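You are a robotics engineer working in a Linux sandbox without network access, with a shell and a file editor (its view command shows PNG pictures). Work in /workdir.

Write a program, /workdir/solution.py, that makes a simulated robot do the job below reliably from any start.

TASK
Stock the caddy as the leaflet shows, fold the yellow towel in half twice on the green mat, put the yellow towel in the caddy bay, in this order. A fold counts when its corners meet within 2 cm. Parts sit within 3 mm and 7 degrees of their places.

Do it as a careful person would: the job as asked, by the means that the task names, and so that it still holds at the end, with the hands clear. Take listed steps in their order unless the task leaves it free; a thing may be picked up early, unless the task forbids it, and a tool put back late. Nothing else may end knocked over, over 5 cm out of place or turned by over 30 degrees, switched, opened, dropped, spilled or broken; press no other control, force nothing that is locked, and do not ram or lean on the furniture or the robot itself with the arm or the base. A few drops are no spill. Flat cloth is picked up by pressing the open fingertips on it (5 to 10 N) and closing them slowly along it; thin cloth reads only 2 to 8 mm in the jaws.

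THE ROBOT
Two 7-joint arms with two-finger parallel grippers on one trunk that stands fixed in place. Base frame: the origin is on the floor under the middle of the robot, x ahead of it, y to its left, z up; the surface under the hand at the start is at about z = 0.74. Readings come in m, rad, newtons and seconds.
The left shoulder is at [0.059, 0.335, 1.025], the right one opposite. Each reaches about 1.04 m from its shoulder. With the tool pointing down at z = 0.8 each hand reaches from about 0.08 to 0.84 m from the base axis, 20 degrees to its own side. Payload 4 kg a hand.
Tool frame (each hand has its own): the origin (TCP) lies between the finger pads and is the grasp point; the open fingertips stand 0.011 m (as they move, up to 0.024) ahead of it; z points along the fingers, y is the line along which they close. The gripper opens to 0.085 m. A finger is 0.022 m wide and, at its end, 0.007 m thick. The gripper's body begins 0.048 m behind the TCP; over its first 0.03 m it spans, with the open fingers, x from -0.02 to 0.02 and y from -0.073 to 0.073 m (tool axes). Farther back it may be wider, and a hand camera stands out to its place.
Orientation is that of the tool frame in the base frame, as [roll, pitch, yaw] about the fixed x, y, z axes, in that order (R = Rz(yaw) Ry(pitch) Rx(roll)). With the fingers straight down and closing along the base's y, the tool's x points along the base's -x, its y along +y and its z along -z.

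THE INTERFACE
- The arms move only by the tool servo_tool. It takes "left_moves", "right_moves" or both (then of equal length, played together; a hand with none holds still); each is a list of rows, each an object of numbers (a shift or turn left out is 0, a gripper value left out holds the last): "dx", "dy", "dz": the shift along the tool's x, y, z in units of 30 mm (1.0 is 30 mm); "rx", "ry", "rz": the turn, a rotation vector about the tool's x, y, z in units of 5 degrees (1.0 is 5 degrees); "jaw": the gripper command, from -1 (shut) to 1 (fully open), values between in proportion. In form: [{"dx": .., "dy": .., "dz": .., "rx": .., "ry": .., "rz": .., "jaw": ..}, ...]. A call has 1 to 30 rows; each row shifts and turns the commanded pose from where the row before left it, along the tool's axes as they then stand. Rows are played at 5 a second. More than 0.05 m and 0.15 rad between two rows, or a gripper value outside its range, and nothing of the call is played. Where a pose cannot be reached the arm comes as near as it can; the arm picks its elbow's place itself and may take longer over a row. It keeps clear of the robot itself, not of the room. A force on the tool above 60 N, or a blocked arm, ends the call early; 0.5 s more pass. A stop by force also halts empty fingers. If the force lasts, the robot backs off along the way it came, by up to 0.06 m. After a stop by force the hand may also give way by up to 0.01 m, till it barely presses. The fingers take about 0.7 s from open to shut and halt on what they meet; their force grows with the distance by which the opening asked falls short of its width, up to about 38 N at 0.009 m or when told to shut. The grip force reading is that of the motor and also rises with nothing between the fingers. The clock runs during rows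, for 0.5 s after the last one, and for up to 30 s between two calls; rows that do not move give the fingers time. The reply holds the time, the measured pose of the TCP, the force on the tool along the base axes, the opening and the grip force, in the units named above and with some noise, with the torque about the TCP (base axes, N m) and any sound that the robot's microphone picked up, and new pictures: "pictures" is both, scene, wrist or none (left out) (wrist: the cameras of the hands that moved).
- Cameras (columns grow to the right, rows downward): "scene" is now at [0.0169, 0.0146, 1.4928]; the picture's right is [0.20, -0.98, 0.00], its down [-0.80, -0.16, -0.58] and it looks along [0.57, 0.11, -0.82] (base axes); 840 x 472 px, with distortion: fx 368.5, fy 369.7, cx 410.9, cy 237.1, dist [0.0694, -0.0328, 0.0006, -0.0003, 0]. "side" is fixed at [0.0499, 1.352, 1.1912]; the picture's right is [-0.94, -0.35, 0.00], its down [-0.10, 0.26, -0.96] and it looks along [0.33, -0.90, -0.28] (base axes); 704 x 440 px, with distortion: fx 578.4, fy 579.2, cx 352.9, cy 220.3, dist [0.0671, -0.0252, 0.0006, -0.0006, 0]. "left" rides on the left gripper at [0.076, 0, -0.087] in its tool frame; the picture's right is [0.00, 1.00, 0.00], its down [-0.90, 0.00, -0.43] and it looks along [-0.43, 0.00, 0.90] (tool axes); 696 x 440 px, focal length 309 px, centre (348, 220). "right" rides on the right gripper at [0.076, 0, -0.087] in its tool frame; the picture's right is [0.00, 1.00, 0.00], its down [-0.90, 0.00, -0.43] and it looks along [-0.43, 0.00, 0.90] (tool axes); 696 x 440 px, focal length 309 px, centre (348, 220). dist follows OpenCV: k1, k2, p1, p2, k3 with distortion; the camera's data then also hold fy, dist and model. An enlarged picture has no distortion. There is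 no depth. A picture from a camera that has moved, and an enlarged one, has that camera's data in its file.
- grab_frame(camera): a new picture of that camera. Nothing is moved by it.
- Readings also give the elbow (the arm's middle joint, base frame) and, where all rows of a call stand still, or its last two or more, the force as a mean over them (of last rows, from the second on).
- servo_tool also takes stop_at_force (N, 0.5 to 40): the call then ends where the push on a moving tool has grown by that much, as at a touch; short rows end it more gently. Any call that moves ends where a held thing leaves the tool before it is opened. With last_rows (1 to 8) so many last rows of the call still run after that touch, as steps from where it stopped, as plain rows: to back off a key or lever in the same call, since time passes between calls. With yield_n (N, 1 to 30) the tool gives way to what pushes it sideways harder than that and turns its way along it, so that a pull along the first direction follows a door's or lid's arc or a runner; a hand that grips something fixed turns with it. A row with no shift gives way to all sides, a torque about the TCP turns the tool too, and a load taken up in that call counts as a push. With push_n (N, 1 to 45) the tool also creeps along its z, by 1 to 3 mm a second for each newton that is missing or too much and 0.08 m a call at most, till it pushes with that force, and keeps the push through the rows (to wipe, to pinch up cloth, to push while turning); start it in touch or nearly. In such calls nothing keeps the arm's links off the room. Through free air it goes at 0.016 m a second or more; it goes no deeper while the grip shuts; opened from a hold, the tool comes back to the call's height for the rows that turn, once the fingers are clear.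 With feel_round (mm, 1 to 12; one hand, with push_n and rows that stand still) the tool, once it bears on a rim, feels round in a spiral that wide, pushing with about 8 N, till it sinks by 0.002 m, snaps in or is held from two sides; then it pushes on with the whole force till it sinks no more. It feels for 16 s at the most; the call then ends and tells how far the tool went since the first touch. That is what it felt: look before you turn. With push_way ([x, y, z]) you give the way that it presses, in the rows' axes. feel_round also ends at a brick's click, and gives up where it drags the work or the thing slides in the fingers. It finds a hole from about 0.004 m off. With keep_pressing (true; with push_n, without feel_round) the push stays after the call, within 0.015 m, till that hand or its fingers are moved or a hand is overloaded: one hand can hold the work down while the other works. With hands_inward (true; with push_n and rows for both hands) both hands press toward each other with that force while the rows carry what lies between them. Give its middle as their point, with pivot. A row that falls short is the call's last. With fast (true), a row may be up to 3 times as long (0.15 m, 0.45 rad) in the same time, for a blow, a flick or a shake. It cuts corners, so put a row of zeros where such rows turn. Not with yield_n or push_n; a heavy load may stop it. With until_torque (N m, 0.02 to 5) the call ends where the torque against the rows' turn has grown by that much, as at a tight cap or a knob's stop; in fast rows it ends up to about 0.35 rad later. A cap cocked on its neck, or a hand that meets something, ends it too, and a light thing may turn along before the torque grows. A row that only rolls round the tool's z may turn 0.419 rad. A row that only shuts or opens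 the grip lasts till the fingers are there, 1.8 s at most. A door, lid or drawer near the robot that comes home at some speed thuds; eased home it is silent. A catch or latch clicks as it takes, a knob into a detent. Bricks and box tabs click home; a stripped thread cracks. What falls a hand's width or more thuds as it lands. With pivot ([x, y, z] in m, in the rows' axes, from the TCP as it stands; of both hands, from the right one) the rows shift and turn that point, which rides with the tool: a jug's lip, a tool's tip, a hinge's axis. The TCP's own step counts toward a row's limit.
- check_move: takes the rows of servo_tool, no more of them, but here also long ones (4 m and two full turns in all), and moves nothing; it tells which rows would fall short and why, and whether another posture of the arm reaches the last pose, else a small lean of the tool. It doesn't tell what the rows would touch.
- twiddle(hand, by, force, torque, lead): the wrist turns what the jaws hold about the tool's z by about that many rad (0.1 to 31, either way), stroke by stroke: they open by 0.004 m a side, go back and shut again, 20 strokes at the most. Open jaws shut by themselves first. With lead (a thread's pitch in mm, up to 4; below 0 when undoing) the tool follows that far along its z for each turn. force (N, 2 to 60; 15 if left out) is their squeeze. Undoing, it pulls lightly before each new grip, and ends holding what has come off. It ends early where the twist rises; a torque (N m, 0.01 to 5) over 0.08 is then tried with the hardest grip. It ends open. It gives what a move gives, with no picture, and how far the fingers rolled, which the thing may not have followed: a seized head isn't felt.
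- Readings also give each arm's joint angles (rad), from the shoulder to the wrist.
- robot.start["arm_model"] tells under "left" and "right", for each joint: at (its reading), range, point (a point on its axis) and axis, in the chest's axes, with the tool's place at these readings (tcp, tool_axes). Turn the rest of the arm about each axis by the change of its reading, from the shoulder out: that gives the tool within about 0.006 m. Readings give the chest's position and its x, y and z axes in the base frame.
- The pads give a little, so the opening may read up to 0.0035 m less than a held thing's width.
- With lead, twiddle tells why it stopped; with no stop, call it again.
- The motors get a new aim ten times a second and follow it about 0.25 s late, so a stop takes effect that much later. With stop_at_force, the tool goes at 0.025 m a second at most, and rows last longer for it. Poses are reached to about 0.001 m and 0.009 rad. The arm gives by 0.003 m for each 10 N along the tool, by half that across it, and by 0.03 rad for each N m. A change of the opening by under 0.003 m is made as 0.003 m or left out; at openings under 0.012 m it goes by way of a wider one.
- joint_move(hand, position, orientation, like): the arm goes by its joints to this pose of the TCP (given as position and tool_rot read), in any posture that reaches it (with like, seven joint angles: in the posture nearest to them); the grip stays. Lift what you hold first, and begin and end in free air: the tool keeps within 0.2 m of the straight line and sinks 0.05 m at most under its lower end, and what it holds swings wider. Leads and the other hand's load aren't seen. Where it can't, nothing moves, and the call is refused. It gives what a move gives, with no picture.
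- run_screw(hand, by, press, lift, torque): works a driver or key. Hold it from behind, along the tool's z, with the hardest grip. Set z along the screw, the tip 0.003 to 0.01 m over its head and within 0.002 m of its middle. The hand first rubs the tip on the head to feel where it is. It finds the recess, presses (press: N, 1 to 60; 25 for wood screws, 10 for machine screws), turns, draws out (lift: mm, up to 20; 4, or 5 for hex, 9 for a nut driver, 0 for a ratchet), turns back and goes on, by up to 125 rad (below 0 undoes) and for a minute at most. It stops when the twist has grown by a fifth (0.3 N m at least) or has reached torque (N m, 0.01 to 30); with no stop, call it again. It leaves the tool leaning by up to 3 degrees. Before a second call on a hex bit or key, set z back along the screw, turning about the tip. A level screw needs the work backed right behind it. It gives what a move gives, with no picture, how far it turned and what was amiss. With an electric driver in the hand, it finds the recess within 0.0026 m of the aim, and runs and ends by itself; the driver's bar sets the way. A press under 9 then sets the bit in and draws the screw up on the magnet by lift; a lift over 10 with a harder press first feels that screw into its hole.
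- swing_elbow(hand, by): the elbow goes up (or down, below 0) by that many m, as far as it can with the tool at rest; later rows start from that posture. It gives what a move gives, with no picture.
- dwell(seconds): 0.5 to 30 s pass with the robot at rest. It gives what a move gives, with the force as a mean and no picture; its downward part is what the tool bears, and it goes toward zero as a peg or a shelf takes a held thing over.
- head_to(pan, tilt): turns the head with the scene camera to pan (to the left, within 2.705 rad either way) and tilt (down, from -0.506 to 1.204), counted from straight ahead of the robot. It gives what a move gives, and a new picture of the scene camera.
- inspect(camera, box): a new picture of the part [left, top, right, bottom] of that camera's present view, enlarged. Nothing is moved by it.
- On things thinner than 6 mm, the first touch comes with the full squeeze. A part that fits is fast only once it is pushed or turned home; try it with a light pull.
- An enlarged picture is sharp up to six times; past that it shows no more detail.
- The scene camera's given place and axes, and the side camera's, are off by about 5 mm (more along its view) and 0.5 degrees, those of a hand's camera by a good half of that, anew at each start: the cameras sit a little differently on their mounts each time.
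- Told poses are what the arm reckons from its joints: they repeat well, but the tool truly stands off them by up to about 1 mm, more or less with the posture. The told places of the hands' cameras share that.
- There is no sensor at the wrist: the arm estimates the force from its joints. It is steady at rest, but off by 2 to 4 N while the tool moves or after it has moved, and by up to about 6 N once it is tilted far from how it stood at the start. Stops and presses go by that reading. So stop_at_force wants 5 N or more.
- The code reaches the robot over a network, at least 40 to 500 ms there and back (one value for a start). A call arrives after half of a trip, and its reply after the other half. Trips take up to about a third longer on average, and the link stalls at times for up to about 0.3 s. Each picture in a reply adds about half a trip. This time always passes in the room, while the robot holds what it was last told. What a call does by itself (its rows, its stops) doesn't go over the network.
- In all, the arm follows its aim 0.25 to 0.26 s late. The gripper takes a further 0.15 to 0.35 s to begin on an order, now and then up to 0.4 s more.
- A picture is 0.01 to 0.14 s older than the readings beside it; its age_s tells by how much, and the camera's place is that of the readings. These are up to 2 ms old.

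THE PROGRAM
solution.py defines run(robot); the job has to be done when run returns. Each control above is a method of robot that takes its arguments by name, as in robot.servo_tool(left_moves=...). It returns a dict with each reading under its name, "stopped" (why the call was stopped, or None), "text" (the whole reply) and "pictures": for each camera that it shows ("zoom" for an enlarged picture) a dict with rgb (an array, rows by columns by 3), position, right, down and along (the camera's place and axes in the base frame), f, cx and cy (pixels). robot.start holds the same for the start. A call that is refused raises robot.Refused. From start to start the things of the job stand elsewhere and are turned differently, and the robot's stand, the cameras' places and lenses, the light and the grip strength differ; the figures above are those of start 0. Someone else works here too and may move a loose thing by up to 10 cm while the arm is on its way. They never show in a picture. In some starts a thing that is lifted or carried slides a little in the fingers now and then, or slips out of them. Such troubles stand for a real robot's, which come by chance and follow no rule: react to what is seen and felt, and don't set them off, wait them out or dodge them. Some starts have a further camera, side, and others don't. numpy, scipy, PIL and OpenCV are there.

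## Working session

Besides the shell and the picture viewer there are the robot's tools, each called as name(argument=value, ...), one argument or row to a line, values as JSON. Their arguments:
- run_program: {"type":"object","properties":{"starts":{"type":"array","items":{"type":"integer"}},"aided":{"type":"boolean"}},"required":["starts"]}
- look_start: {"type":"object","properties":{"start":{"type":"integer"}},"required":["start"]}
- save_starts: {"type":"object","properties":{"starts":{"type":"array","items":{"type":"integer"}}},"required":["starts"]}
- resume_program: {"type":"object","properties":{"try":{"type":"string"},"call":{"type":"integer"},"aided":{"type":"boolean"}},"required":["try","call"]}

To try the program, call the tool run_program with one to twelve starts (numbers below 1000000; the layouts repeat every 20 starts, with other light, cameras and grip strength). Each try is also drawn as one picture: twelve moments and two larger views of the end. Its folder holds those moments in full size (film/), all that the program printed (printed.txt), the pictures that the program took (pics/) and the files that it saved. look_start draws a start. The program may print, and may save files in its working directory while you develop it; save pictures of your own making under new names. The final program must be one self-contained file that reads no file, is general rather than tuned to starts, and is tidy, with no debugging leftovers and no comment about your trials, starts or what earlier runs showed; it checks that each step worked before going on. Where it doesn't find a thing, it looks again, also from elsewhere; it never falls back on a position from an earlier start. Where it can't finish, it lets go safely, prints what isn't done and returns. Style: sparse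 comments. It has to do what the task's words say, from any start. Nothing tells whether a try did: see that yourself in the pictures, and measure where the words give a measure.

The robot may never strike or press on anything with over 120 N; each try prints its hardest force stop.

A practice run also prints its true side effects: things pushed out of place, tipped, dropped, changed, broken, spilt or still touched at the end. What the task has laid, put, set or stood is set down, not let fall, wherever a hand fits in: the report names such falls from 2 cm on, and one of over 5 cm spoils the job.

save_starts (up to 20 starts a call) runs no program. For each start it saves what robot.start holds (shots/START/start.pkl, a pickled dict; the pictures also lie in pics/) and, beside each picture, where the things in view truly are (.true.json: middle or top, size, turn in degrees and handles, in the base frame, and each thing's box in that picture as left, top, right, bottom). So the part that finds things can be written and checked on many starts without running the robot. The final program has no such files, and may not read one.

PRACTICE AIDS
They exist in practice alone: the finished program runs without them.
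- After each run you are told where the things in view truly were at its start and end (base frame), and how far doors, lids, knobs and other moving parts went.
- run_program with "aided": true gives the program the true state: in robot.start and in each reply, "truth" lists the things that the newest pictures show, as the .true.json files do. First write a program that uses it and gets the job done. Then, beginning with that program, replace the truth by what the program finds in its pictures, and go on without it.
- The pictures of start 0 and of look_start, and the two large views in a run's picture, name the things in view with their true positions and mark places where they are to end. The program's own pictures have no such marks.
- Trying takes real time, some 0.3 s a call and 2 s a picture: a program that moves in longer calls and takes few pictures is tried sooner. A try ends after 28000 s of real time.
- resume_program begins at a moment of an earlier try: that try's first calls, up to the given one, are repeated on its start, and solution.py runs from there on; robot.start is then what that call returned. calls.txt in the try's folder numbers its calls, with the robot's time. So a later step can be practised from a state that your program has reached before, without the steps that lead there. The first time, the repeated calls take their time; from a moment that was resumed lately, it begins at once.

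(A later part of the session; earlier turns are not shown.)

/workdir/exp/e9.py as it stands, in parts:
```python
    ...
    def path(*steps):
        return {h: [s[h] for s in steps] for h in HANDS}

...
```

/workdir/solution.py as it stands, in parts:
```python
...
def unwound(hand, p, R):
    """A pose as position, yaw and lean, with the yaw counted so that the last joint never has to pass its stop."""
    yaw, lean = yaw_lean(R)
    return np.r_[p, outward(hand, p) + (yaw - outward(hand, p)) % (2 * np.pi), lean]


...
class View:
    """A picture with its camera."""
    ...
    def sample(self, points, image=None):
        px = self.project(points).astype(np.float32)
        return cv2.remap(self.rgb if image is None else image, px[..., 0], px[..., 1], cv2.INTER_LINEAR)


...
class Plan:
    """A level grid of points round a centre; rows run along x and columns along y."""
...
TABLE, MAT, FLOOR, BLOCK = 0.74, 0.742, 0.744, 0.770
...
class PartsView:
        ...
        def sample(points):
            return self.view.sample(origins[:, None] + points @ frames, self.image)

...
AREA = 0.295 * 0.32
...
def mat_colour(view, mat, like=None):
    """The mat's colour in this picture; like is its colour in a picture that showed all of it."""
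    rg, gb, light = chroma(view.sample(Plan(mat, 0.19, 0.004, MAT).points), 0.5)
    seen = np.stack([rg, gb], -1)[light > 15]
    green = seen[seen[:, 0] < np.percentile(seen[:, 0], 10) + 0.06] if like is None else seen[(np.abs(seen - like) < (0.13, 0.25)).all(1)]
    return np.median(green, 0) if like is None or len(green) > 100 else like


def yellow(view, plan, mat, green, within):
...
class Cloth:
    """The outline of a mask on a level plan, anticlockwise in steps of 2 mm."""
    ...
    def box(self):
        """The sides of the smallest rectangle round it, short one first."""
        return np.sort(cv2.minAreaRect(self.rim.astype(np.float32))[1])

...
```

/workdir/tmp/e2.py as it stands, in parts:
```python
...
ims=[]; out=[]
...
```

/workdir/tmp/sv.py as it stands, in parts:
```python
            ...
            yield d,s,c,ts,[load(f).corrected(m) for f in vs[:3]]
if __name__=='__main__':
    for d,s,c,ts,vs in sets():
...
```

run_program(
  starts=[140,141,142,143,144,145,146,147,148,149,150,151],
)

```text
start 140: the program ran to its end; ended at 482 s after 277 calls; force stops 0; side effects: none; picture: runs/107_start140/film.png
truly, at the start (base frame, m): mix oil bottle middle [0.643, -0.26, 0.789], turned -168.0 degrees; mix oil bottle middle [0.756, -0.239, 0.789], turned 22.0 degrees; fuel stabilizer bottle middle [0.402, -0.228, 0.796], turned 96.0 degrees; grease jar middle [0.553, -0.246, 0.769], turned -61.0 degrees; plug socket middle [0.409, -0.164, 0.771], turned -177.0 degrees; long spark plug middle [0.46, -0.182, 0.787], turned 0.0 degrees; long spark plug middle [0.46, -0.23, 0.787], turned 0.0 degrees; tire gauge middle [0.46, -0.278, 0.808], turned 0.0 degrees; yellow towel middle [0.635, 0.331, 0.764], its own corners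 [[0.618, 0.34, 0.743], [0.615, 0.234, 0.75], [0.602, 0.24, 0.759], [0.692, 0.391, 0.743]], 24% lying open; green mat top [0.6, 0.335, 0.742], turned -90.0 degrees; caddy bay top [0.519, -0.01, 0.744], turned -90.0 degrees; tractor caddy middle [0.575, -0.01, 0.757], turned -90.0 degrees
truly, at the end (base frame, m): mix oil bottle middle [0.702, 0.071, 0.793], turned -149.0 degrees; mix oil bottle middle [0.701, 0.012, 0.793], turned 70.0 degrees; fuel stabilizer bottle middle [0.701, -0.048, 0.8], turned 116.0 degrees; grease jar middle [0.642, 0.068, 0.773], turned -61.0 degrees; plug socket middle [0.641, 0.01, 0.775], turned 123.0 degrees; long spark plug middle [0.641, -0.093, 0.787], turned 26.0 degrees; long spark plug middle [0.641, -0.043, 0.787], turned -30.0 degrees; tire gauge middle [0.702, -0.099, 0.807], turned 20.0 degrees; yellow towel middle [0.525, -0.011, 0.748], its own corners [[0.601, 0.055, 0.757], [0.604, 0.058, 0.748], [0.603, 0.057, 0.746], [0.6, 0.054, 0.745]], 26% lying open; green mat top [0.6, 0.335, 0.742], turned -90.0 degrees; caddy bay top [0.518, -0.01, 0.744], turned -90.0 degrees; tractor caddy middle [0.575, -0.01, 0.757], turned -90.0 degrees; leaflet middle [0.94, -0.101, 0.873], turned -86.0 degrees; starter pawl box middle [0.5, 0.7, 0.75], turned 7.0 degrees
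Done: the caddy is stocked and the folded towel lies in its bay.

start 141: the program ran to its end; ended at 557 s after 280 calls; force stops 0; side effects: caddy towel on the floor; picture: runs/107_start141/film.png
truly, at the start (base frame, m): mix oil bottle middle [0.461, -0.372, 0.789], turned 104.0 degrees; mix oil bottle middle [0.66, -0.434, 0.789], turned -148.0 degrees; fuel stabilizer bottle middle [0.813, -0.373, 0.796], turned 88.0 degrees; grease jar middle [0.526, -0.448, 0.769], turned 173.0 degrees; plug socket middle [0.464, -0.263, 0.771], turned 51.0 degrees; long spark plug middle [0.51, -0.282, 0.787], turned 0.0 degrees; long spark plug middle [0.51, -0.33, 0.787], turned 0.0 degrees; tire gauge middle [0.51, -0.378, 0.808], turned 0.0 degrees; yellow towel middle [0.638, 0.208, 0.764], its own corners [[0.62, 0.221, 0.743], [0.601, 0.114, 0.764], [0.568, 0.138, 0.773], [0.711, 0.263, 0.743]], 24% lying open; green mat top [0.65, 0.235, 0.742], turned -90.0 degrees; caddy bay top [0.569, -0.11, 0.744], turned -90.0 degrees; tractor caddy middle [0.625, -0.11, 0.757], turned -90.0 degrees
truly, at the end (base frame, m): mix oil bottle middle [0.739, -0.077, 0.793], turned 156.0 degrees; mix oil bottle middle [0.737, -0.017, 0.793], turned -116.0 degrees; fuel stabilizer bottle middle [0.74, -0.138, 0.8], turned 139.0 degrees; grease jar middle [0.676, -0.023, 0.773], turned -162.0 degrees; plug socket middle [0.678, -0.08, 0.775], turned 3.0 degrees; long spark plug middle [0.679, -0.182, 0.787], turned 32.0 degrees; long spark plug middle [0.678, -0.133, 0.787], turned -27.0 degrees; tire gauge middle [0.741, -0.189, 0.807], turned 21.0 degrees; yellow towel middle [0.319, 0.064, 0.016], its own corners [[0.409, -0.038, 0.001],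 [0.282, 0.18, 0.01], [0.325, 0.19, 0.012], [0.393, 0.046, 0.002]], 29% lying open; green mat top [0.65, 0.235, 0.742], turned -90.0 degrees; caddy bay top [0.555, -0.103, 0.744], turned -89.0 degrees; tractor caddy middle [0.611, -0.102, 0.757], turned -89.0 degrees
Not done: folding the towel and putting it in the bay, the last check (the towel was not found).

start 142: the program ran to its end; ended at 458 s after 269 calls; force stops 0; side effects: none; picture: runs/107_start142/film.png
truly, at the start (base frame, m): mix oil bottle middle [0.653, -0.396, 0.789], turned 4.0 degrees; mix oil bottle middle [0.807, -0.191, 0.789], turned 58.0 degrees; fuel stabilizer bottle middle [0.624, -0.326, 0.796], turned 168.0 degrees; grease jar middle [0.693, -0.294, 0.769], turned 135.0 degrees; plug socket middle [0.507, -0.323, 0.771], turned -20.0 degrees; long spark plug middle [0.46, -0.282, 0.787], turned 0.0 degrees; long spark plug middle [0.46, -0.33, 0.787], turned 0.0 degrees; tire gauge middle [0.46, -0.378, 0.808], turned 0.0 degrees; yellow towel middle [0.576, 0.244, 0.768], its own corners [[0.554, 0.264, 0.743], [0.529, 0.163, 0.757], [0.51, 0.176, 0.762], [0.645, 0.296, 0.743]], 19% lying open; caddy bay top [0.519, -0.11, 0.744], turned -90.0 degrees; tractor caddy middle [0.575, -0.11, 0.757], turned -90.0 degrees; leaflet middle [0.95, -0.163, 0.873], turned -88.0 degrees
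truly, at the end (base frame, m): mix oil bottle middle [0.702, -0.028, 0.793], turned 64.0 degrees; mix oil bottle middle [0.702, -0.086, 0.793], turned 109.0 degrees; fuel stabilizer bottle middle [0.703, -0.148, 0.8], turned -132.0 degrees; grease jar middle [0.64, -0.032, 0.773], turned 135.0 degrees; plug socket middle [0.641, -0.09, 0.775], turned -53.0 degrees; long spark plug middle [0.64, -0.192, 0.787], turned 30.0 degrees; long spark plug middle [0.64, -0.142, 0.787], turned -30.0 degrees; tire gauge middle [0.703, -0.2, 0.807], turned 30.0 degrees; yellow towel middle [0.519, -0.109, 0.748], its own corners [[0.578, -0.026, 0.749], [0.582, -0.036, 0.749], [0.595, -0.039, 0.745], [0.589, -0.025, 0.749]], 26% lying open; green mat top [0.6, 0.235, 0.742], turned -90.0 degrees; caddy bay top [0.519, -0.11, 0.744], turned -90.0 degrees; tractor caddy middle [0.575, -0.11, 0.757], turned -90.0 degrees; leaflet middle [0.95, -0.163, 0.873], turned -88.0 degrees; starter pawl box middle [0.5, 0.6, 0.75], turned 7.0 degrees
Done: the caddy is stocked and the folded towel lies in its bay.

start 143: the program ran to its end; ended at 1947 s after 851 calls; force stops 0; side effects: none; picture: runs/107_start143/film.png
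truly, at the start (base frame, m): mix oil bottle middle [0.481, -0.371, 0.789], turned 1.0 degrees; mix oil bottle middle [0.593, -0.341, 0.789], turned -35.0 degrees; fuel stabilizer bottle middle [0.368, -0.379, 0.796], turned -148.0 degrees; grease jar middle [0.669, -0.241, 0.769], turned -125.0 degrees; plug socket middle [0.524, -0.264, 0.771], turned 54.0 degrees; long spark plug middle [0.36, -0.232, 0.787], turned 0.0 degrees; long spark plug middle [0.36, -0.28, 0.787], turned 0.0 degrees; tire gauge middle [0.36, -0.328, 0.808], turned 0.0 degrees; yellow towel middle [0.514, 0.247, 0.762], its own corners [[0.49, 0.266, 0.743], [0.498, 0.161, 0.782], [0.457, 0.155, 0.785], [0.597, 0.281, 0.743]], 25% lying open; green mat top [0.5, 0.285, 0.742], turned -90.0 degrees; caddy bay top [0.419, -0.06, 0.744], turned -90.0 degrees; tractor caddy middle [0.475, -0.06, 0.757], turned -90.0 degrees; leaflet middle [0.847, -0.141, 0.873], turned -88.0 degrees
truly, at the end (base frame, m): mix oil bottle middle [0.602, 0.021, 0.793], turned 31.0 degrees; mix oil bottle middle [0.602, -0.038, 0.793], turned 25.0 degrees; fuel stabilizer bottle middle [0.602, -0.099, 0.8], turned -158.0 degrees; grease jar middle [0.541, 0.018, 0.773], turned -155.0 degrees; plug socket middle [0.541, -0.039, 0.775], turned 4.0 degrees; long spark plug middle [0.54, -0.143, 0.787], turned 30.0 degrees; long spark plug middle [0.541, -0.092, 0.787], turned -30.0 degrees; tire gauge middle [0.602, -0.15, 0.807], turned 20.0 degrees; yellow towel middle [0.423, -0.059, 0.748], its own corners [[0.493, 0.005, 0.752], [0.493, 0.018, 0.755], [0.495, 0.018, 0.748], [0.496, 0.01, 0.745]], 26% lying open; green mat top [0.5, 0.285, 0.742], turned -90.0 degrees; caddy bay top [0.419, -0.06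, 0.744], turned -90.0 degrees; tractor caddy middle [0.475, -0.06, 0.757], turned -90.0 degrees; leaflet middle [0.847, -0.141, 0.873], turned -88.0 degrees; starter pawl box middle [0.4, 0.65, 0.75], turned 7.0 degrees
Done: the caddy is stocked and the folded towel lies in its bay.

start 144: the program ran to its end; ended at 1452 s after 632 calls; force stops 0; side effects: none; picture: runs/107_start144/film.png
truly, at the start (base frame, m): mix oil bottle middle [0.617, -0.389, 0.789], turned 90.0 degrees; mix oil bottle middle [0.659, -0.239, 0.789], turned -87.0 degrees; fuel stabilizer bottle middle [0.513, -0.258, 0.796], turned -172.0 degrees; grease jar middle [0.514, -0.319, 0.769], turned -75.0 degrees; plug socket middle [0.605, -0.235, 0.771], turned 163.0 degrees; long spark plug middle [0.41, -0.232, 0.787], turned 0.0 degrees; long spark plug middle [0.41, -0.28, 0.787], turned 0.0 degrees; tire gauge middle [0.41, -0.328, 0.808], turned 0.0 degrees; yellow towel middle [0.576, 0.344, 0.768], its own corners [[0.552, 0.361, 0.743], [0.539, 0.26, 0.747], [0.533, 0.268, 0.769], [0.636, 0.412, 0.743]], 20% lying open; green mat top [0.55, 0.285, 0.742], turned -90.0 degrees; caddy bay top [0.469, -0.06, 0.744], turned -90.0 degrees; tractor caddy middle [0.525, -0.06, 0.757], turned -90.0 degrees; leaflet middle [0.866, -0.181, 0.873], turned -94.0 degrees
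truly, at the end (base frame, m): mix oil bottle middle [0.652, 0.023, 0.793], turned 121.0 degrees; mix oil bottle middle [0.653, -0.036, 0.793], turned -37.0 degrees; fuel stabilizer bottle middle [0.653, -0.097, 0.8], turned -162.0 degrees; grease jar middle [0.59, 0.018, 0.773], turned -66.0 degrees; plug socket middle [0.592, -0.039, 0.775], turned 112.0 degrees; long spark plug middle [0.591, -0.143, 0.787], turned 27.0 degrees; long spark plug middle [0.59, -0.092, 0.787], turned -30.0 degrees; tire gauge middle [0.651, -0.15, 0.807], turned 20.0 degrees; yellow towel middle [0.466, -0.057, 0.748], its own corners [[0.533, 0.026, 0.75], [0.535, 0.014, 0.752], [0.53, 0.019, 0.752], [0.528, 0.016, 0.751]], 25% lying open; green mat top [0.55, 0.285, 0.742], turned -90.0 degrees; caddy bay top [0.469, -0.06, 0.744], turned -90.0 degrees; tractor caddy middle [0.525, -0.06, 0.757], turned -90.0 degrees; leaflet middle [0.866, -0.181, 0.873], turned -94.0 degrees; starter pawl box middle [0.45, 0.65, 0.75], turned 7.0 degrees
Done: the caddy is stocked and the folded towel lies in its bay.

start 145: the program ran to its end; ended at 3621 s after 1621 calls; force stops 1, the hardest at 60 N; side effects: none; picture: runs/107_start145/film.png
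truly, at the start (base frame, m): mix oil bottle middle [0.64, -0.379, 0.789], turned -80.0 degrees; mix oil bottle middle [0.653, -0.511, 0.789], turned 44.0 degrees; fuel stabilizer bottle middle [0.559, -0.399, 0.796], turned 6.0 degrees; grease jar middle [0.352, -0.54, 0.769], turned -150.0 degrees; plug socket middle [0.421, -0.457, 0.771], turned 124.0 degrees; long spark plug middle [0.36, -0.382, 0.787], turned 0.0 degrees; long spark plug middle [0.36, -0.43, 0.787], turned 0.0 degrees; tire gauge middle [0.36, -0.478, 0.808], turned 0.0 degrees; yellow towel middle [0.468, 0.172, 0.764], its own corners [[0.45, 0.198, 0.743], [0.419, 0.077, 0.778], [0.403, 0.109, 0.769], [0.565, 0.206, 0.743]], 26% lying open; green mat top [0.5, 0.135, 0.742], turned -90.0 degrees; caddy bay top [0.419, -0.21, 0.744], turned -90.0 degrees; tractor caddy middle [0.475, -0.21, 0.757], turned -90.0 degrees
truly, at the end (base frame, m): mix oil bottle middle [0.603, -0.13, 0.793], turned -60.0 degrees; mix oil bottle middle [0.603, -0.189, 0.793], turned 114.0 degrees; fuel stabilizer bottle middle [0.603, -0.25, 0.8], turned 75.0 degrees; grease jar middle [0.542, -0.134, 0.773], turned -100.0 degrees; plug socket middle [0.542, -0.19, 0.775], turned 104.0 degrees; long spark plug middle [0.542, -0.243, 0.787], turned 30.0 degrees; long spark plug middle [0.542, -0.294, 0.787], turned 30.0 degrees; tire gauge middle [0.603, -0.3, 0.807], turned -30.0 degrees; yellow towel middle [0.538, 0.101, 0.761], its own corners [[0.477, 0.122, 0.743], [0.495, 0.252, 0.751], [0.485, 0.16, 0.743], [0.614, -0.026, 0.747]], 29% lying open; green mat top [0.5, 0.135, 0.742], turned -90.0 degrees; caddy bay top [0.419, -0.211, 0.744], turned -90.0 degrees; leaflet middle [0.844, -0.212,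 0.873], turned -91.0 degrees; tractor caddy middle [0.476, -0.211, 0.757], turned -90.0 degrees; starter pawl box middle [0.4, 0.5, 0.75], turned 7.0 degrees
Not done: folding the towel and putting it in the bay, the last check (the towel would not fold).

start 146: the program ran to its end; ended at 3036 s after 1360 calls; force stops 1, the hardest at 60 N; side effects: none; picture: runs/107_start146/film.png
truly, at the start (base frame, m): mix oil bottle middle [0.484, -0.225, 0.789], turned 4.0 degrees; mix oil bottle middle [0.43, -0.312, 0.789], turned -73.0 degrees; fuel stabilizer bottle middle [0.51, -0.312, 0.796], turned -76.0 degrees; grease jar middle [0.656, -0.226, 0.769], turned 61.0 degrees; plug socket middle [0.626, -0.304, 0.771], turned 137.0 degrees; long spark plug middle [0.36, -0.232, 0.787], turned 0.0 degrees; long spark plug middle [0.36, -0.28, 0.787], turned 0.0 degrees; tire gauge middle [0.36, -0.328, 0.808], turned 0.0 degrees; yellow towel middle [0.538, 0.258, 0.764], its own corners [[0.508, 0.277, 0.743], [0.517, 0.155, 0.777], [0.472, 0.218, 0.779], [0.624, 0.315, 0.743]], 24% lying open; green mat top [0.5, 0.285, 0.742], turned -90.0 degrees; caddy bay top [0.419, -0.06, 0.744], turned -90.0 degrees; tractor caddy middle [0.475, -0.06, 0.757], turned -90.0 degrees; leaflet middle [0.829, -0.175, 0.873], turned -82.0 degrees
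truly, at the end (base frame, m): mix oil bottle middle [0.603, -0.037, 0.793], turned 14.0 degrees; mix oil bottle middle [0.602, 0.022, 0.793], turned -53.0 degrees; fuel stabilizer bottle middle [0.603, -0.098, 0.8], turned -16.0 degrees; grease jar middle [0.54, 0.018, 0.773], turned 61.0 degrees; plug socket middle [0.541, -0.039, 0.775], turned 97.0 degrees; long spark plug middle [0.542, -0.092, 0.787], turned -30.0 degrees; long spark plug middle [0.541, -0.143, 0.787], turned 30.0 degrees; tire gauge middle [0.603, -0.15, 0.807], turned 22.0 degrees; yellow towel middle [0.423, -0.057, 0.748], its own corners [[0.494, 0.021, 0.748], [0.492, 0.012, 0.745], [0.496, 0.013, 0.753], [0.493, 0.022, 0.75]], 27% lying open; green mat top [0.5, 0.285, 0.742], turned -90.0 degrees; caddy bay top [0.419, -0.06, 0.744], turned -90.0 degrees; tractor caddy middle [0.475, -0.06, 0.757], turned -90.0 degrees; leaflet middle [0.829, -0.175, 0.873], turned -82.0 degrees; starter pawl box middle [0.4, 0.65, 0.75], turned 7.0 degrees
Done: the caddy is stocked and the folded towel lies in its bay.

start 147: the program ran to its end; ended at 825 s after 412 calls; force stops 0; side effects: none; picture: runs/107_start147/film.png
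truly, at the start (base frame, m): mix oil bottle middle [0.442, -0.335, 0.789], turned -63.0 degrees; mix oil bottle middle [0.577, -0.186, 0.789], turned -117.0 degrees; fuel stabilizer bottle middle [0.526, -0.339, 0.796], turned -91.0 degrees; grease jar middle [0.51, -0.231, 0.769], turned -170.0 degrees; plug socket middle [0.308, -0.17, 0.771], turned 0.0 degrees; long spark plug middle [0.36, -0.182, 0.787], turned 0.0 degrees; long spark plug middle [0.36, -0.23, 0.787], turned 0.0 degrees; tire gauge middle [0.36, -0.278, 0.808], turned 0.0 degrees; yellow towel middle [0.529, 0.277, 0.76], its own corners [[0.533, 0.291, 0.743], [0.453, 0.226, 0.746], [0.455, 0.21, 0.757], [0.662, 0.313, 0.744]], 28% lying open; green mat top [0.5, 0.335, 0.742], turned -90.0 degrees; caddy bay top [0.419, -0.01, 0.744], turned -90.0 degrees; tractor caddy middle [0.475, -0.01, 0.757], turned -90.0 degrees; leaflet middle [0.828, -0.079, 0.873], turned -98.0 degrees
truly, at the end (base frame, m): mix oil bottle middle [0.602, 0.072, 0.793], turned -33.0 degrees; mix oil bottle middle [0.602, 0.012, 0.793], turned -78.0 degrees; fuel stabilizer bottle middle [0.602, -0.049, 0.8], turned -31.0 degrees; grease jar middle [0.541, 0.068, 0.773], turned -170.0 degrees; plug socket middle [0.541, 0.009, 0.775], turned -54.0 degrees; long spark plug middle [0.542, -0.092, 0.787], turned 29.0 degrees; long spark plug middle [0.542, -0.042, 0.787], turned -31.0 degrees; tire gauge middle [0.602, -0.1, 0.807], turned 20.0 degrees; yellow towel middle [0.424, -0.004, 0.748], its own corners [[0.5, 0.065, 0.76], [0.499, 0.07, 0.757], [0.498, 0.069, 0.746], [0.498, 0.063, 0.745]], 27% lying open; green mat top [0.5, 0.335, 0.742], turned -90.0 degrees; caddy bay top [0.419, -0.01, 0.744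], turned -90.0 degrees; tractor caddy middle [0.475, -0.01, 0.757], turned -90.0 degrees; leaflet middle [0.828, -0.079, 0.873], turned -98.0 degrees; starter pawl box middle [0.4, 0.7, 0.75], turned 7.0 degrees
Done: the caddy is stocked and the folded towel lies in its bay.

start 148: the program ran to its end; ended at 1990 s after 898 calls; force stops 0; side effects: none; picture: runs/107_start148/film.png
truly, at the start (base frame, m): mix oil bottle middle [0.571, -0.223, 0.789], turned -146.0 degrees; mix oil bottle middle [0.35, -0.217, 0.789], turned -45.0 degrees; fuel stabilizer bottle middle [0.486, -0.24, 0.796], turned 133.0 degrees; grease jar middle [0.667, -0.335, 0.769], turned 144.0 degrees; plug socket middle [0.485, -0.39, 0.771], turned 5.0 degrees; long spark plug middle [0.41, -0.232, 0.787], turned 0.0 degrees; long spark plug middle [0.41, -0.28, 0.787], turned 0.0 degrees; tire gauge middle [0.41, -0.328, 0.808], turned 0.0 degrees; yellow towel middle [0.613, 0.236, 0.763], its own corners [[0.589, 0.254, 0.743], [0.565, 0.139, 0.768], [0.552, 0.18, 0.773], [0.699, 0.284, 0.743]], 24% lying open; green mat top [0.55, 0.285, 0.742], turned -90.0 degrees; caddy bay top [0.469, -0.06, 0.744], turned -90.0 degrees; tractor caddy middle [0.525, -0.06, 0.757], turned -90.0 degrees; leaflet middle [0.894, -0.124, 0.873], turned -91.0 degrees
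truly, at the end (base frame, m): mix oil bottle middle [0.653, 0.023, 0.793], turned -126.0 degrees; mix oil bottle middle [0.652, -0.038, 0.793], turned -5.0 degrees; fuel stabilizer bottle middle [0.653, -0.098, 0.8], turned -177.0 degrees; grease jar middle [0.591, 0.018, 0.773], turned 154.0 degrees; plug socket middle [0.59, -0.04, 0.775], turned -26.0 degrees; long spark plug middle [0.592, -0.141, 0.787], turned 30.0 degrees; long spark plug middle [0.591, -0.093, 0.787], turned -31.0 degrees; tire gauge middle [0.653, -0.15, 0.807], turned 30.0 degrees; yellow towel middle [0.471, -0.053, 0.748], its own corners [[0.54, 0.034, 0.751], [0.54, 0.014, 0.76], [0.546, 0.017, 0.745], [0.541, 0.018, 0.747]], 27% lying open; green mat top [0.55, 0.285, 0.742], turned -90.0 degrees; caddy bay top [0.469, -0.06, 0.744], turned -90.0 degrees; tractor caddy middle [0.525, -0.06, 0.757], turned -90.0 degrees; leaflet middle [0.894, -0.124, 0.873], turned -91.0 degrees; starter pawl box middle [0.45, 0.65, 0.75], turned 7.0 degrees
Done: the caddy is stocked and the folded towel lies in its bay.

start 149: the program ran to its end; ended at 696 s after 374 calls; force stops 0; side effects: none; picture: runs/107_start149/film.png
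truly, at the start (base frame, m): mix oil bottle middle [0.531, -0.394, 0.789], turned 168.0 degrees; mix oil bottle middle [0.429, -0.384, 0.789], turned -172.0 degrees; fuel stabilizer bottle middle [0.611, -0.5, 0.796], turned 11.0 degrees; grease jar middle [0.677, -0.365, 0.769], turned -105.0 degrees; plug socket middle [0.35, -0.535, 0.771], turned -89.0 degrees; long spark plug middle [0.36, -0.382, 0.787], turned 0.0 degrees; long spark plug middle [0.36, -0.43, 0.787], turned 0.0 degrees; tire gauge middle [0.36, -0.478, 0.808], turned 0.0 degrees; yellow towel middle [0.54, 0.152, 0.762], its own corners [[0.523, 0.165, 0.743], [0.498, 0.055, 0.775], [0.495, 0.052, 0.782], [0.634, 0.212, 0.743]], 27% lying open; green mat top [0.5, 0.135, 0.742], turned -90.0 degrees; caddy bay top [0.419, -0.21, 0.744], turned -90.0 degrees; tractor caddy middle [0.475, -0.21, 0.757], turned -90.0 degrees
truly, at the end (base frame, m): mix oil bottle middle [0.602, -0.128, 0.793], turned -162.0 degrees; mix oil bottle middle [0.602, -0.186, 0.793], turned -102.0 degrees; fuel stabilizer bottle middle [0.602, -0.248, 0.8], turned 81.0 degrees; grease jar middle [0.54, -0.132, 0.773], turned -128.0 degrees; plug socket middle [0.542, -0.189, 0.775], turned -89.0 degrees; long spark plug middle [0.541, -0.292, 0.787], turned 30.0 degrees; long spark plug middle [0.542, -0.241, 0.787], turned 30.0 degrees; tire gauge middle [0.602, -0.301, 0.807], turned -29.0 degrees; yellow towel middle [0.416, -0.216, 0.748], its own corners [[0.491, -0.14, 0.748], [0.489, -0.137, 0.753], [0.491, -0.148, 0.751], [0.495, -0.153, 0.745]], 26% lying open; green mat top [0.5, 0.135, 0.742], turned -90.0 degrees; caddy bay top [0.419, -0.21, 0.744], turned -90.0 degrees; tractor caddy middle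 [0.475, -0.21, 0.757], turned -90.0 degrees; leaflet middle [0.83, -0.298, 0.873], turned -93.0 degrees; starter pawl box middle [0.4, 0.5, 0.75], turned 7.0 degrees
Done: the caddy is stocked and the folded towel lies in its bay.

start 150: the program ran to its end; ended at 2082 s after 860 calls; force stops 0; side effects: none; picture: runs/107_start150/film.png
truly, at the start (base frame, m): mix oil bottle middle [0.46, -0.238, 0.789], turned -170.0 degrees; mix oil bottle middle [0.539, -0.357, 0.789], turned 48.0 degrees; fuel stabilizer bottle middle [0.474, -0.36, 0.796], turned -10.0 degrees; grease jar middle [0.371, -0.373, 0.769], turned 135.0 degrees; plug socket middle [0.271, -0.398, 0.771], turned -79.0 degrees; long spark plug middle [0.31, -0.232, 0.787], turned 0.0 degrees; long spark plug middle [0.31, -0.28, 0.787], turned 0.0 degrees; tire gauge middle [0.31, -0.328, 0.808], turned 0.0 degrees; yellow towel middle [0.5, 0.298, 0.766], its own corners [[0.487, 0.302, 0.743], [0.51, 0.2, 0.781], [0.452, 0.229, 0.75], [0.556, 0.335, 0.743]], 20% lying open; green mat top [0.45, 0.285, 0.742], turned -90.0 degrees; caddy bay top [0.369, -0.06, 0.744], turned -90.0 degrees; tractor caddy middle [0.425, -0.06, 0.757], turned -90.0 degrees; leaflet middle [0.789, -0.165, 0.873], turned -93.0 degrees
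truly, at the end (base frame, m): mix oil bottle middle [0.553, 0.022, 0.793], turned -160.0 degrees; mix oil bottle middle [0.552, -0.037, 0.793], turned 106.0 degrees; fuel stabilizer bottle middle [0.552, -0.097, 0.8], turned 50.0 degrees; grease jar middle [0.491, 0.019, 0.773], turned 155.0 degrees; plug socket middle [0.49, -0.039, 0.775], turned 71.0 degrees; long spark plug middle [0.49, -0.142, 0.787], turned -31.0 degrees; long spark plug middle [0.49, -0.092, 0.787], turned -30.0 degrees; tire gauge middle [0.551, -0.15, 0.807], turned 29.0 degrees; yellow towel middle [0.37, -0.059, 0.748], its own corners [[0.437, 0.02, 0.747], [0.436, 0.015, 0.745], [0.441, 0.019, 0.755], [0.44, 0.02, 0.748]], 27% lying open; green mat top [0.45, 0.285, 0.742], turned -90.0 degrees; caddy bay top [0.369, -0.06, 0.744], turned -90.0 degrees; tractor caddy middle [0.425, -0.06, 0.757], turned -90.0 degrees; leaflet middle [0.789, -0.165, 0.873], turned -93.0 degrees; starter pawl box middle [0.35, 0.65, 0.75], turned 7.0 degrees
Done: the caddy is stocked and the folded towel lies in its bay.

start 151: the program ran to its end; ended at 3607 s after 1480 calls; force stops 0; side effects: none; picture: runs/107_start151/film.png
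truly, at the start (base frame, m): mix oil bottle middle [0.43, -0.413, 0.789], turned -91.0 degrees; mix oil bottle middle [0.627, -0.289, 0.789], turned 109.0 degrees; fuel stabilizer bottle middle [0.312, -0.324, 0.796], turned -90.0 degrees; grease jar middle [0.463, -0.35, 0.769], turned -178.0 degrees; plug socket middle [0.561, -0.346, 0.771], turned -46.0 degrees; long spark plug middle [0.36, -0.282, 0.787], turned 0.0 degrees; long spark plug middle [0.36, -0.33, 0.787], turned 0.0 degrees; tire gauge middle [0.36, -0.378, 0.808], turned 0.0 degrees; yellow towel middle [0.484, 0.249, 0.763], its own corners [[0.473, 0.273, 0.743], [0.4, 0.192, 0.754], [0.422, 0.182, 0.775], [0.602, 0.299, 0.743]], 26% lying open; green mat top [0.5, 0.235, 0.742], turned -90.0 degrees; caddy bay top [0.419, -0.11, 0.744], turned -90.0 degrees; tractor caddy middle [0.475, -0.11, 0.757], turned -90.0 degrees; leaflet middle [0.799, -0.227, 0.873], turned -92.0 degrees
truly, at the end (base frame, m): mix oil bottle middle [0.603, -0.027, 0.793], turned -68.0 degrees; mix oil bottle middle [0.601, -0.088, 0.793], turned 159.0 degrees; fuel stabilizer bottle middle [0.602, -0.148, 0.8], turned -29.0 degrees; grease jar middle [0.541, -0.031, 0.773], turned -168.0 degrees; plug socket middle [0.54, -0.089, 0.775], turned -86.0 degrees; long spark plug middle [0.541, -0.191, 0.787], turned 27.0 degrees; long spark plug middle [0.541, -0.141, 0.787], turned -30.0 degrees; tire gauge middle [0.603, -0.2, 0.807], turned 30.0 degrees; yellow towel middle [0.554, 0.229, 0.744], its own corners [[0.695, 0.391, 0.755], [0.408, 0.378, 0.753], [0.418, 0.06, 0.743], [0.705, 0.077, 0.754]], 97% lying open; green mat top [0.5, 0.235, 0.742], turned -90.0 degrees; caddy bay top [0.419, -0.11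, 0.744], turned -90.0 degrees; tractor caddy middle [0.475, -0.11, 0.757], turned -90.0 degrees; leaflet middle [0.799, -0.227, 0.873], turned -92.0 degrees
Not done: folding the towel and putting it in the bay, the last check (the towel would not fold).
```

```bash
cd /workdir; cp solution.py tmp/final_107.py
```

```text
(no output)
```

```bash
cd /workdir; cat > tmp/post.py <<'E'
import glob, sys, cv2, json, os, re, pickle, numpy as np
sys.path.insert(0,'/workdir')
from solution import *
MATS={140:(.6,.335),141:(.65,.235),142:(.6,.235),143:(.5,.285),144:(.55,.285),145:(.5,.135),146:(.5,.285),147:(.5,.335),148:(.55,.285),149:(.5,.135),150:(.45,.285),151:(.5,.235)}
def load(j):
    p=json.load(open(j)); p['rgb']=cv2.imread(j[:-4]+'png')[:,:,::-1].copy(); return View(p)
def pics(s):
    js=sorted(glob.glob('runs/107_start%d/pics/*.json'%s),key=lambda j:int(os.path.basename(j).split('_')[0]))
    return [(int(os.path.basename(j).split('_')[0]),os.path.basename(j).split('_')[1][:-5],j,json.load(open(j))) for j in js]
def times(s):
    return {int(l.split()[0]):(float(l.split()[1]),l.split()[3]) for l in open('runs/107_start%d/calls.txt'%s) if l[0].isdigit()}
if __name__=='__main__':
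  for s in map(int,sys.argv[1:]):
    mat=np.array(MATS[s]); T=times(s); P=pics(s); green=None; seq=[]; ims=[]
    for k,(n,cam,j,p) in enumerate(P):
        if cam=='left' and p['position'][2]>1.24 and abs(p['along'][2])>0.98:
            v=load(j); green=mat_colour(v,mat,green); plan=Plan(mat,0.36,0.002,MAT+0.003)
            c=Cloth(yellow(v,plan,mat,green,True),plan)
            im=v.sample(plan.points)[::-1,::-1,::-1][40:-40,40:-40].copy(); im=cv2.resize(im,(170,170),interpolation=cv2.INTER_AREA)
            t=T.get(n,(0,))[0]
            after=''
            for q in P[k+1:]:
                if q[1]=='left' and q[3]['position'][2]>1.24 and abs(q[3]['along'][2])>0.98: break
                after+=q[1][0]
            cv2.putText(im,'%d %d %s'%(n,t,after),(2,10),0,0.36,(255,255,255),1)
            if c.found: cv2.putText(im,'%.2f %d %d'%(c.area/AREA,*(c.box()*1000)),(2,166),0,0.36,(255,255,255),1)
            ims.append(im); seq.append((n,t,c.area/AREA if c.found else 0,tuple(np.round(c.box()*1000)) if c.found else (0,0),after))
    while len(ims)%11: ims.append(np.zeros_like(ims[0]))
    cv2.imwrite('tmp/s%d.png'%s,np.vstack([np.hstack(ims[i:i+11]) for i in range(0,len(ims),11)]))
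    pickle.dump(seq,open('tmp/s%d.pkl'%s,'wb'))
E
(python3 tmp/post.py 141 145 143 150 142 149 & python3 tmp/post.py 151 146 148 144 147 140; wait); head -3 runs/107_start141/calls.txt; tail -42 runs/107_start141/calls.txt | awk '{printf "%s:%s:%s ", $1,$2,substr($4,1,5)}'; ls runs/107_start141/pics | grep png | tail -24 | tr '\n' ' '
```

```text
1 0.1 s grab_frame
2 0.4 s grab_frame
3 6.3 s servo_tool
239:481.5:grab_ 240:483.1:servo 241:485.6:servo 242:488.4:servo 243:489.4:servo 244:490.9:servo 245:493.2:servo 246:494.9:servo 247:496.3:servo 248:499.4:servo 249:499.6:grab_ 250:504.9:servo 251:505.0:grab_ 252:505.3:grab_ 253:507.0:servo 254:509.5:servo 255:513.1:servo 256:516.6:servo 257:518.0:servo 258:520.2:servo 259:523.1:servo 260:524.9:servo 261:526.4:servo 262:529.7:servo 263:531.4:servo 264:533.4:servo 265:534.7:servo 266:536.0:servo 267:540.1:servo 268:540.3:grab_ 269:542.3:servo 270:545.1:servo 271:545.3:grab_ 272:548.5:servo 273:548.6:grab_ 274:550.2:servo 275:550.4:grab_ 276:552.7:servo 277:552.9:grab_ 278:555.4:servo 279:555.6:grab_ 280:557.0:servo 204_left.png 206_left.png 207_right.png 219_left.png 221_left.png 222_right.png 238_left.png 240_left.png 241_right.png 257_left.png 259_left.png 260_right.png 275_left.png 277_left.png 278_right.png 289_left.png 291_left.png 292_right.png 309_left.png 313_left.png 315_left.png 317_left.png 319_left.png 321_left.png 
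```

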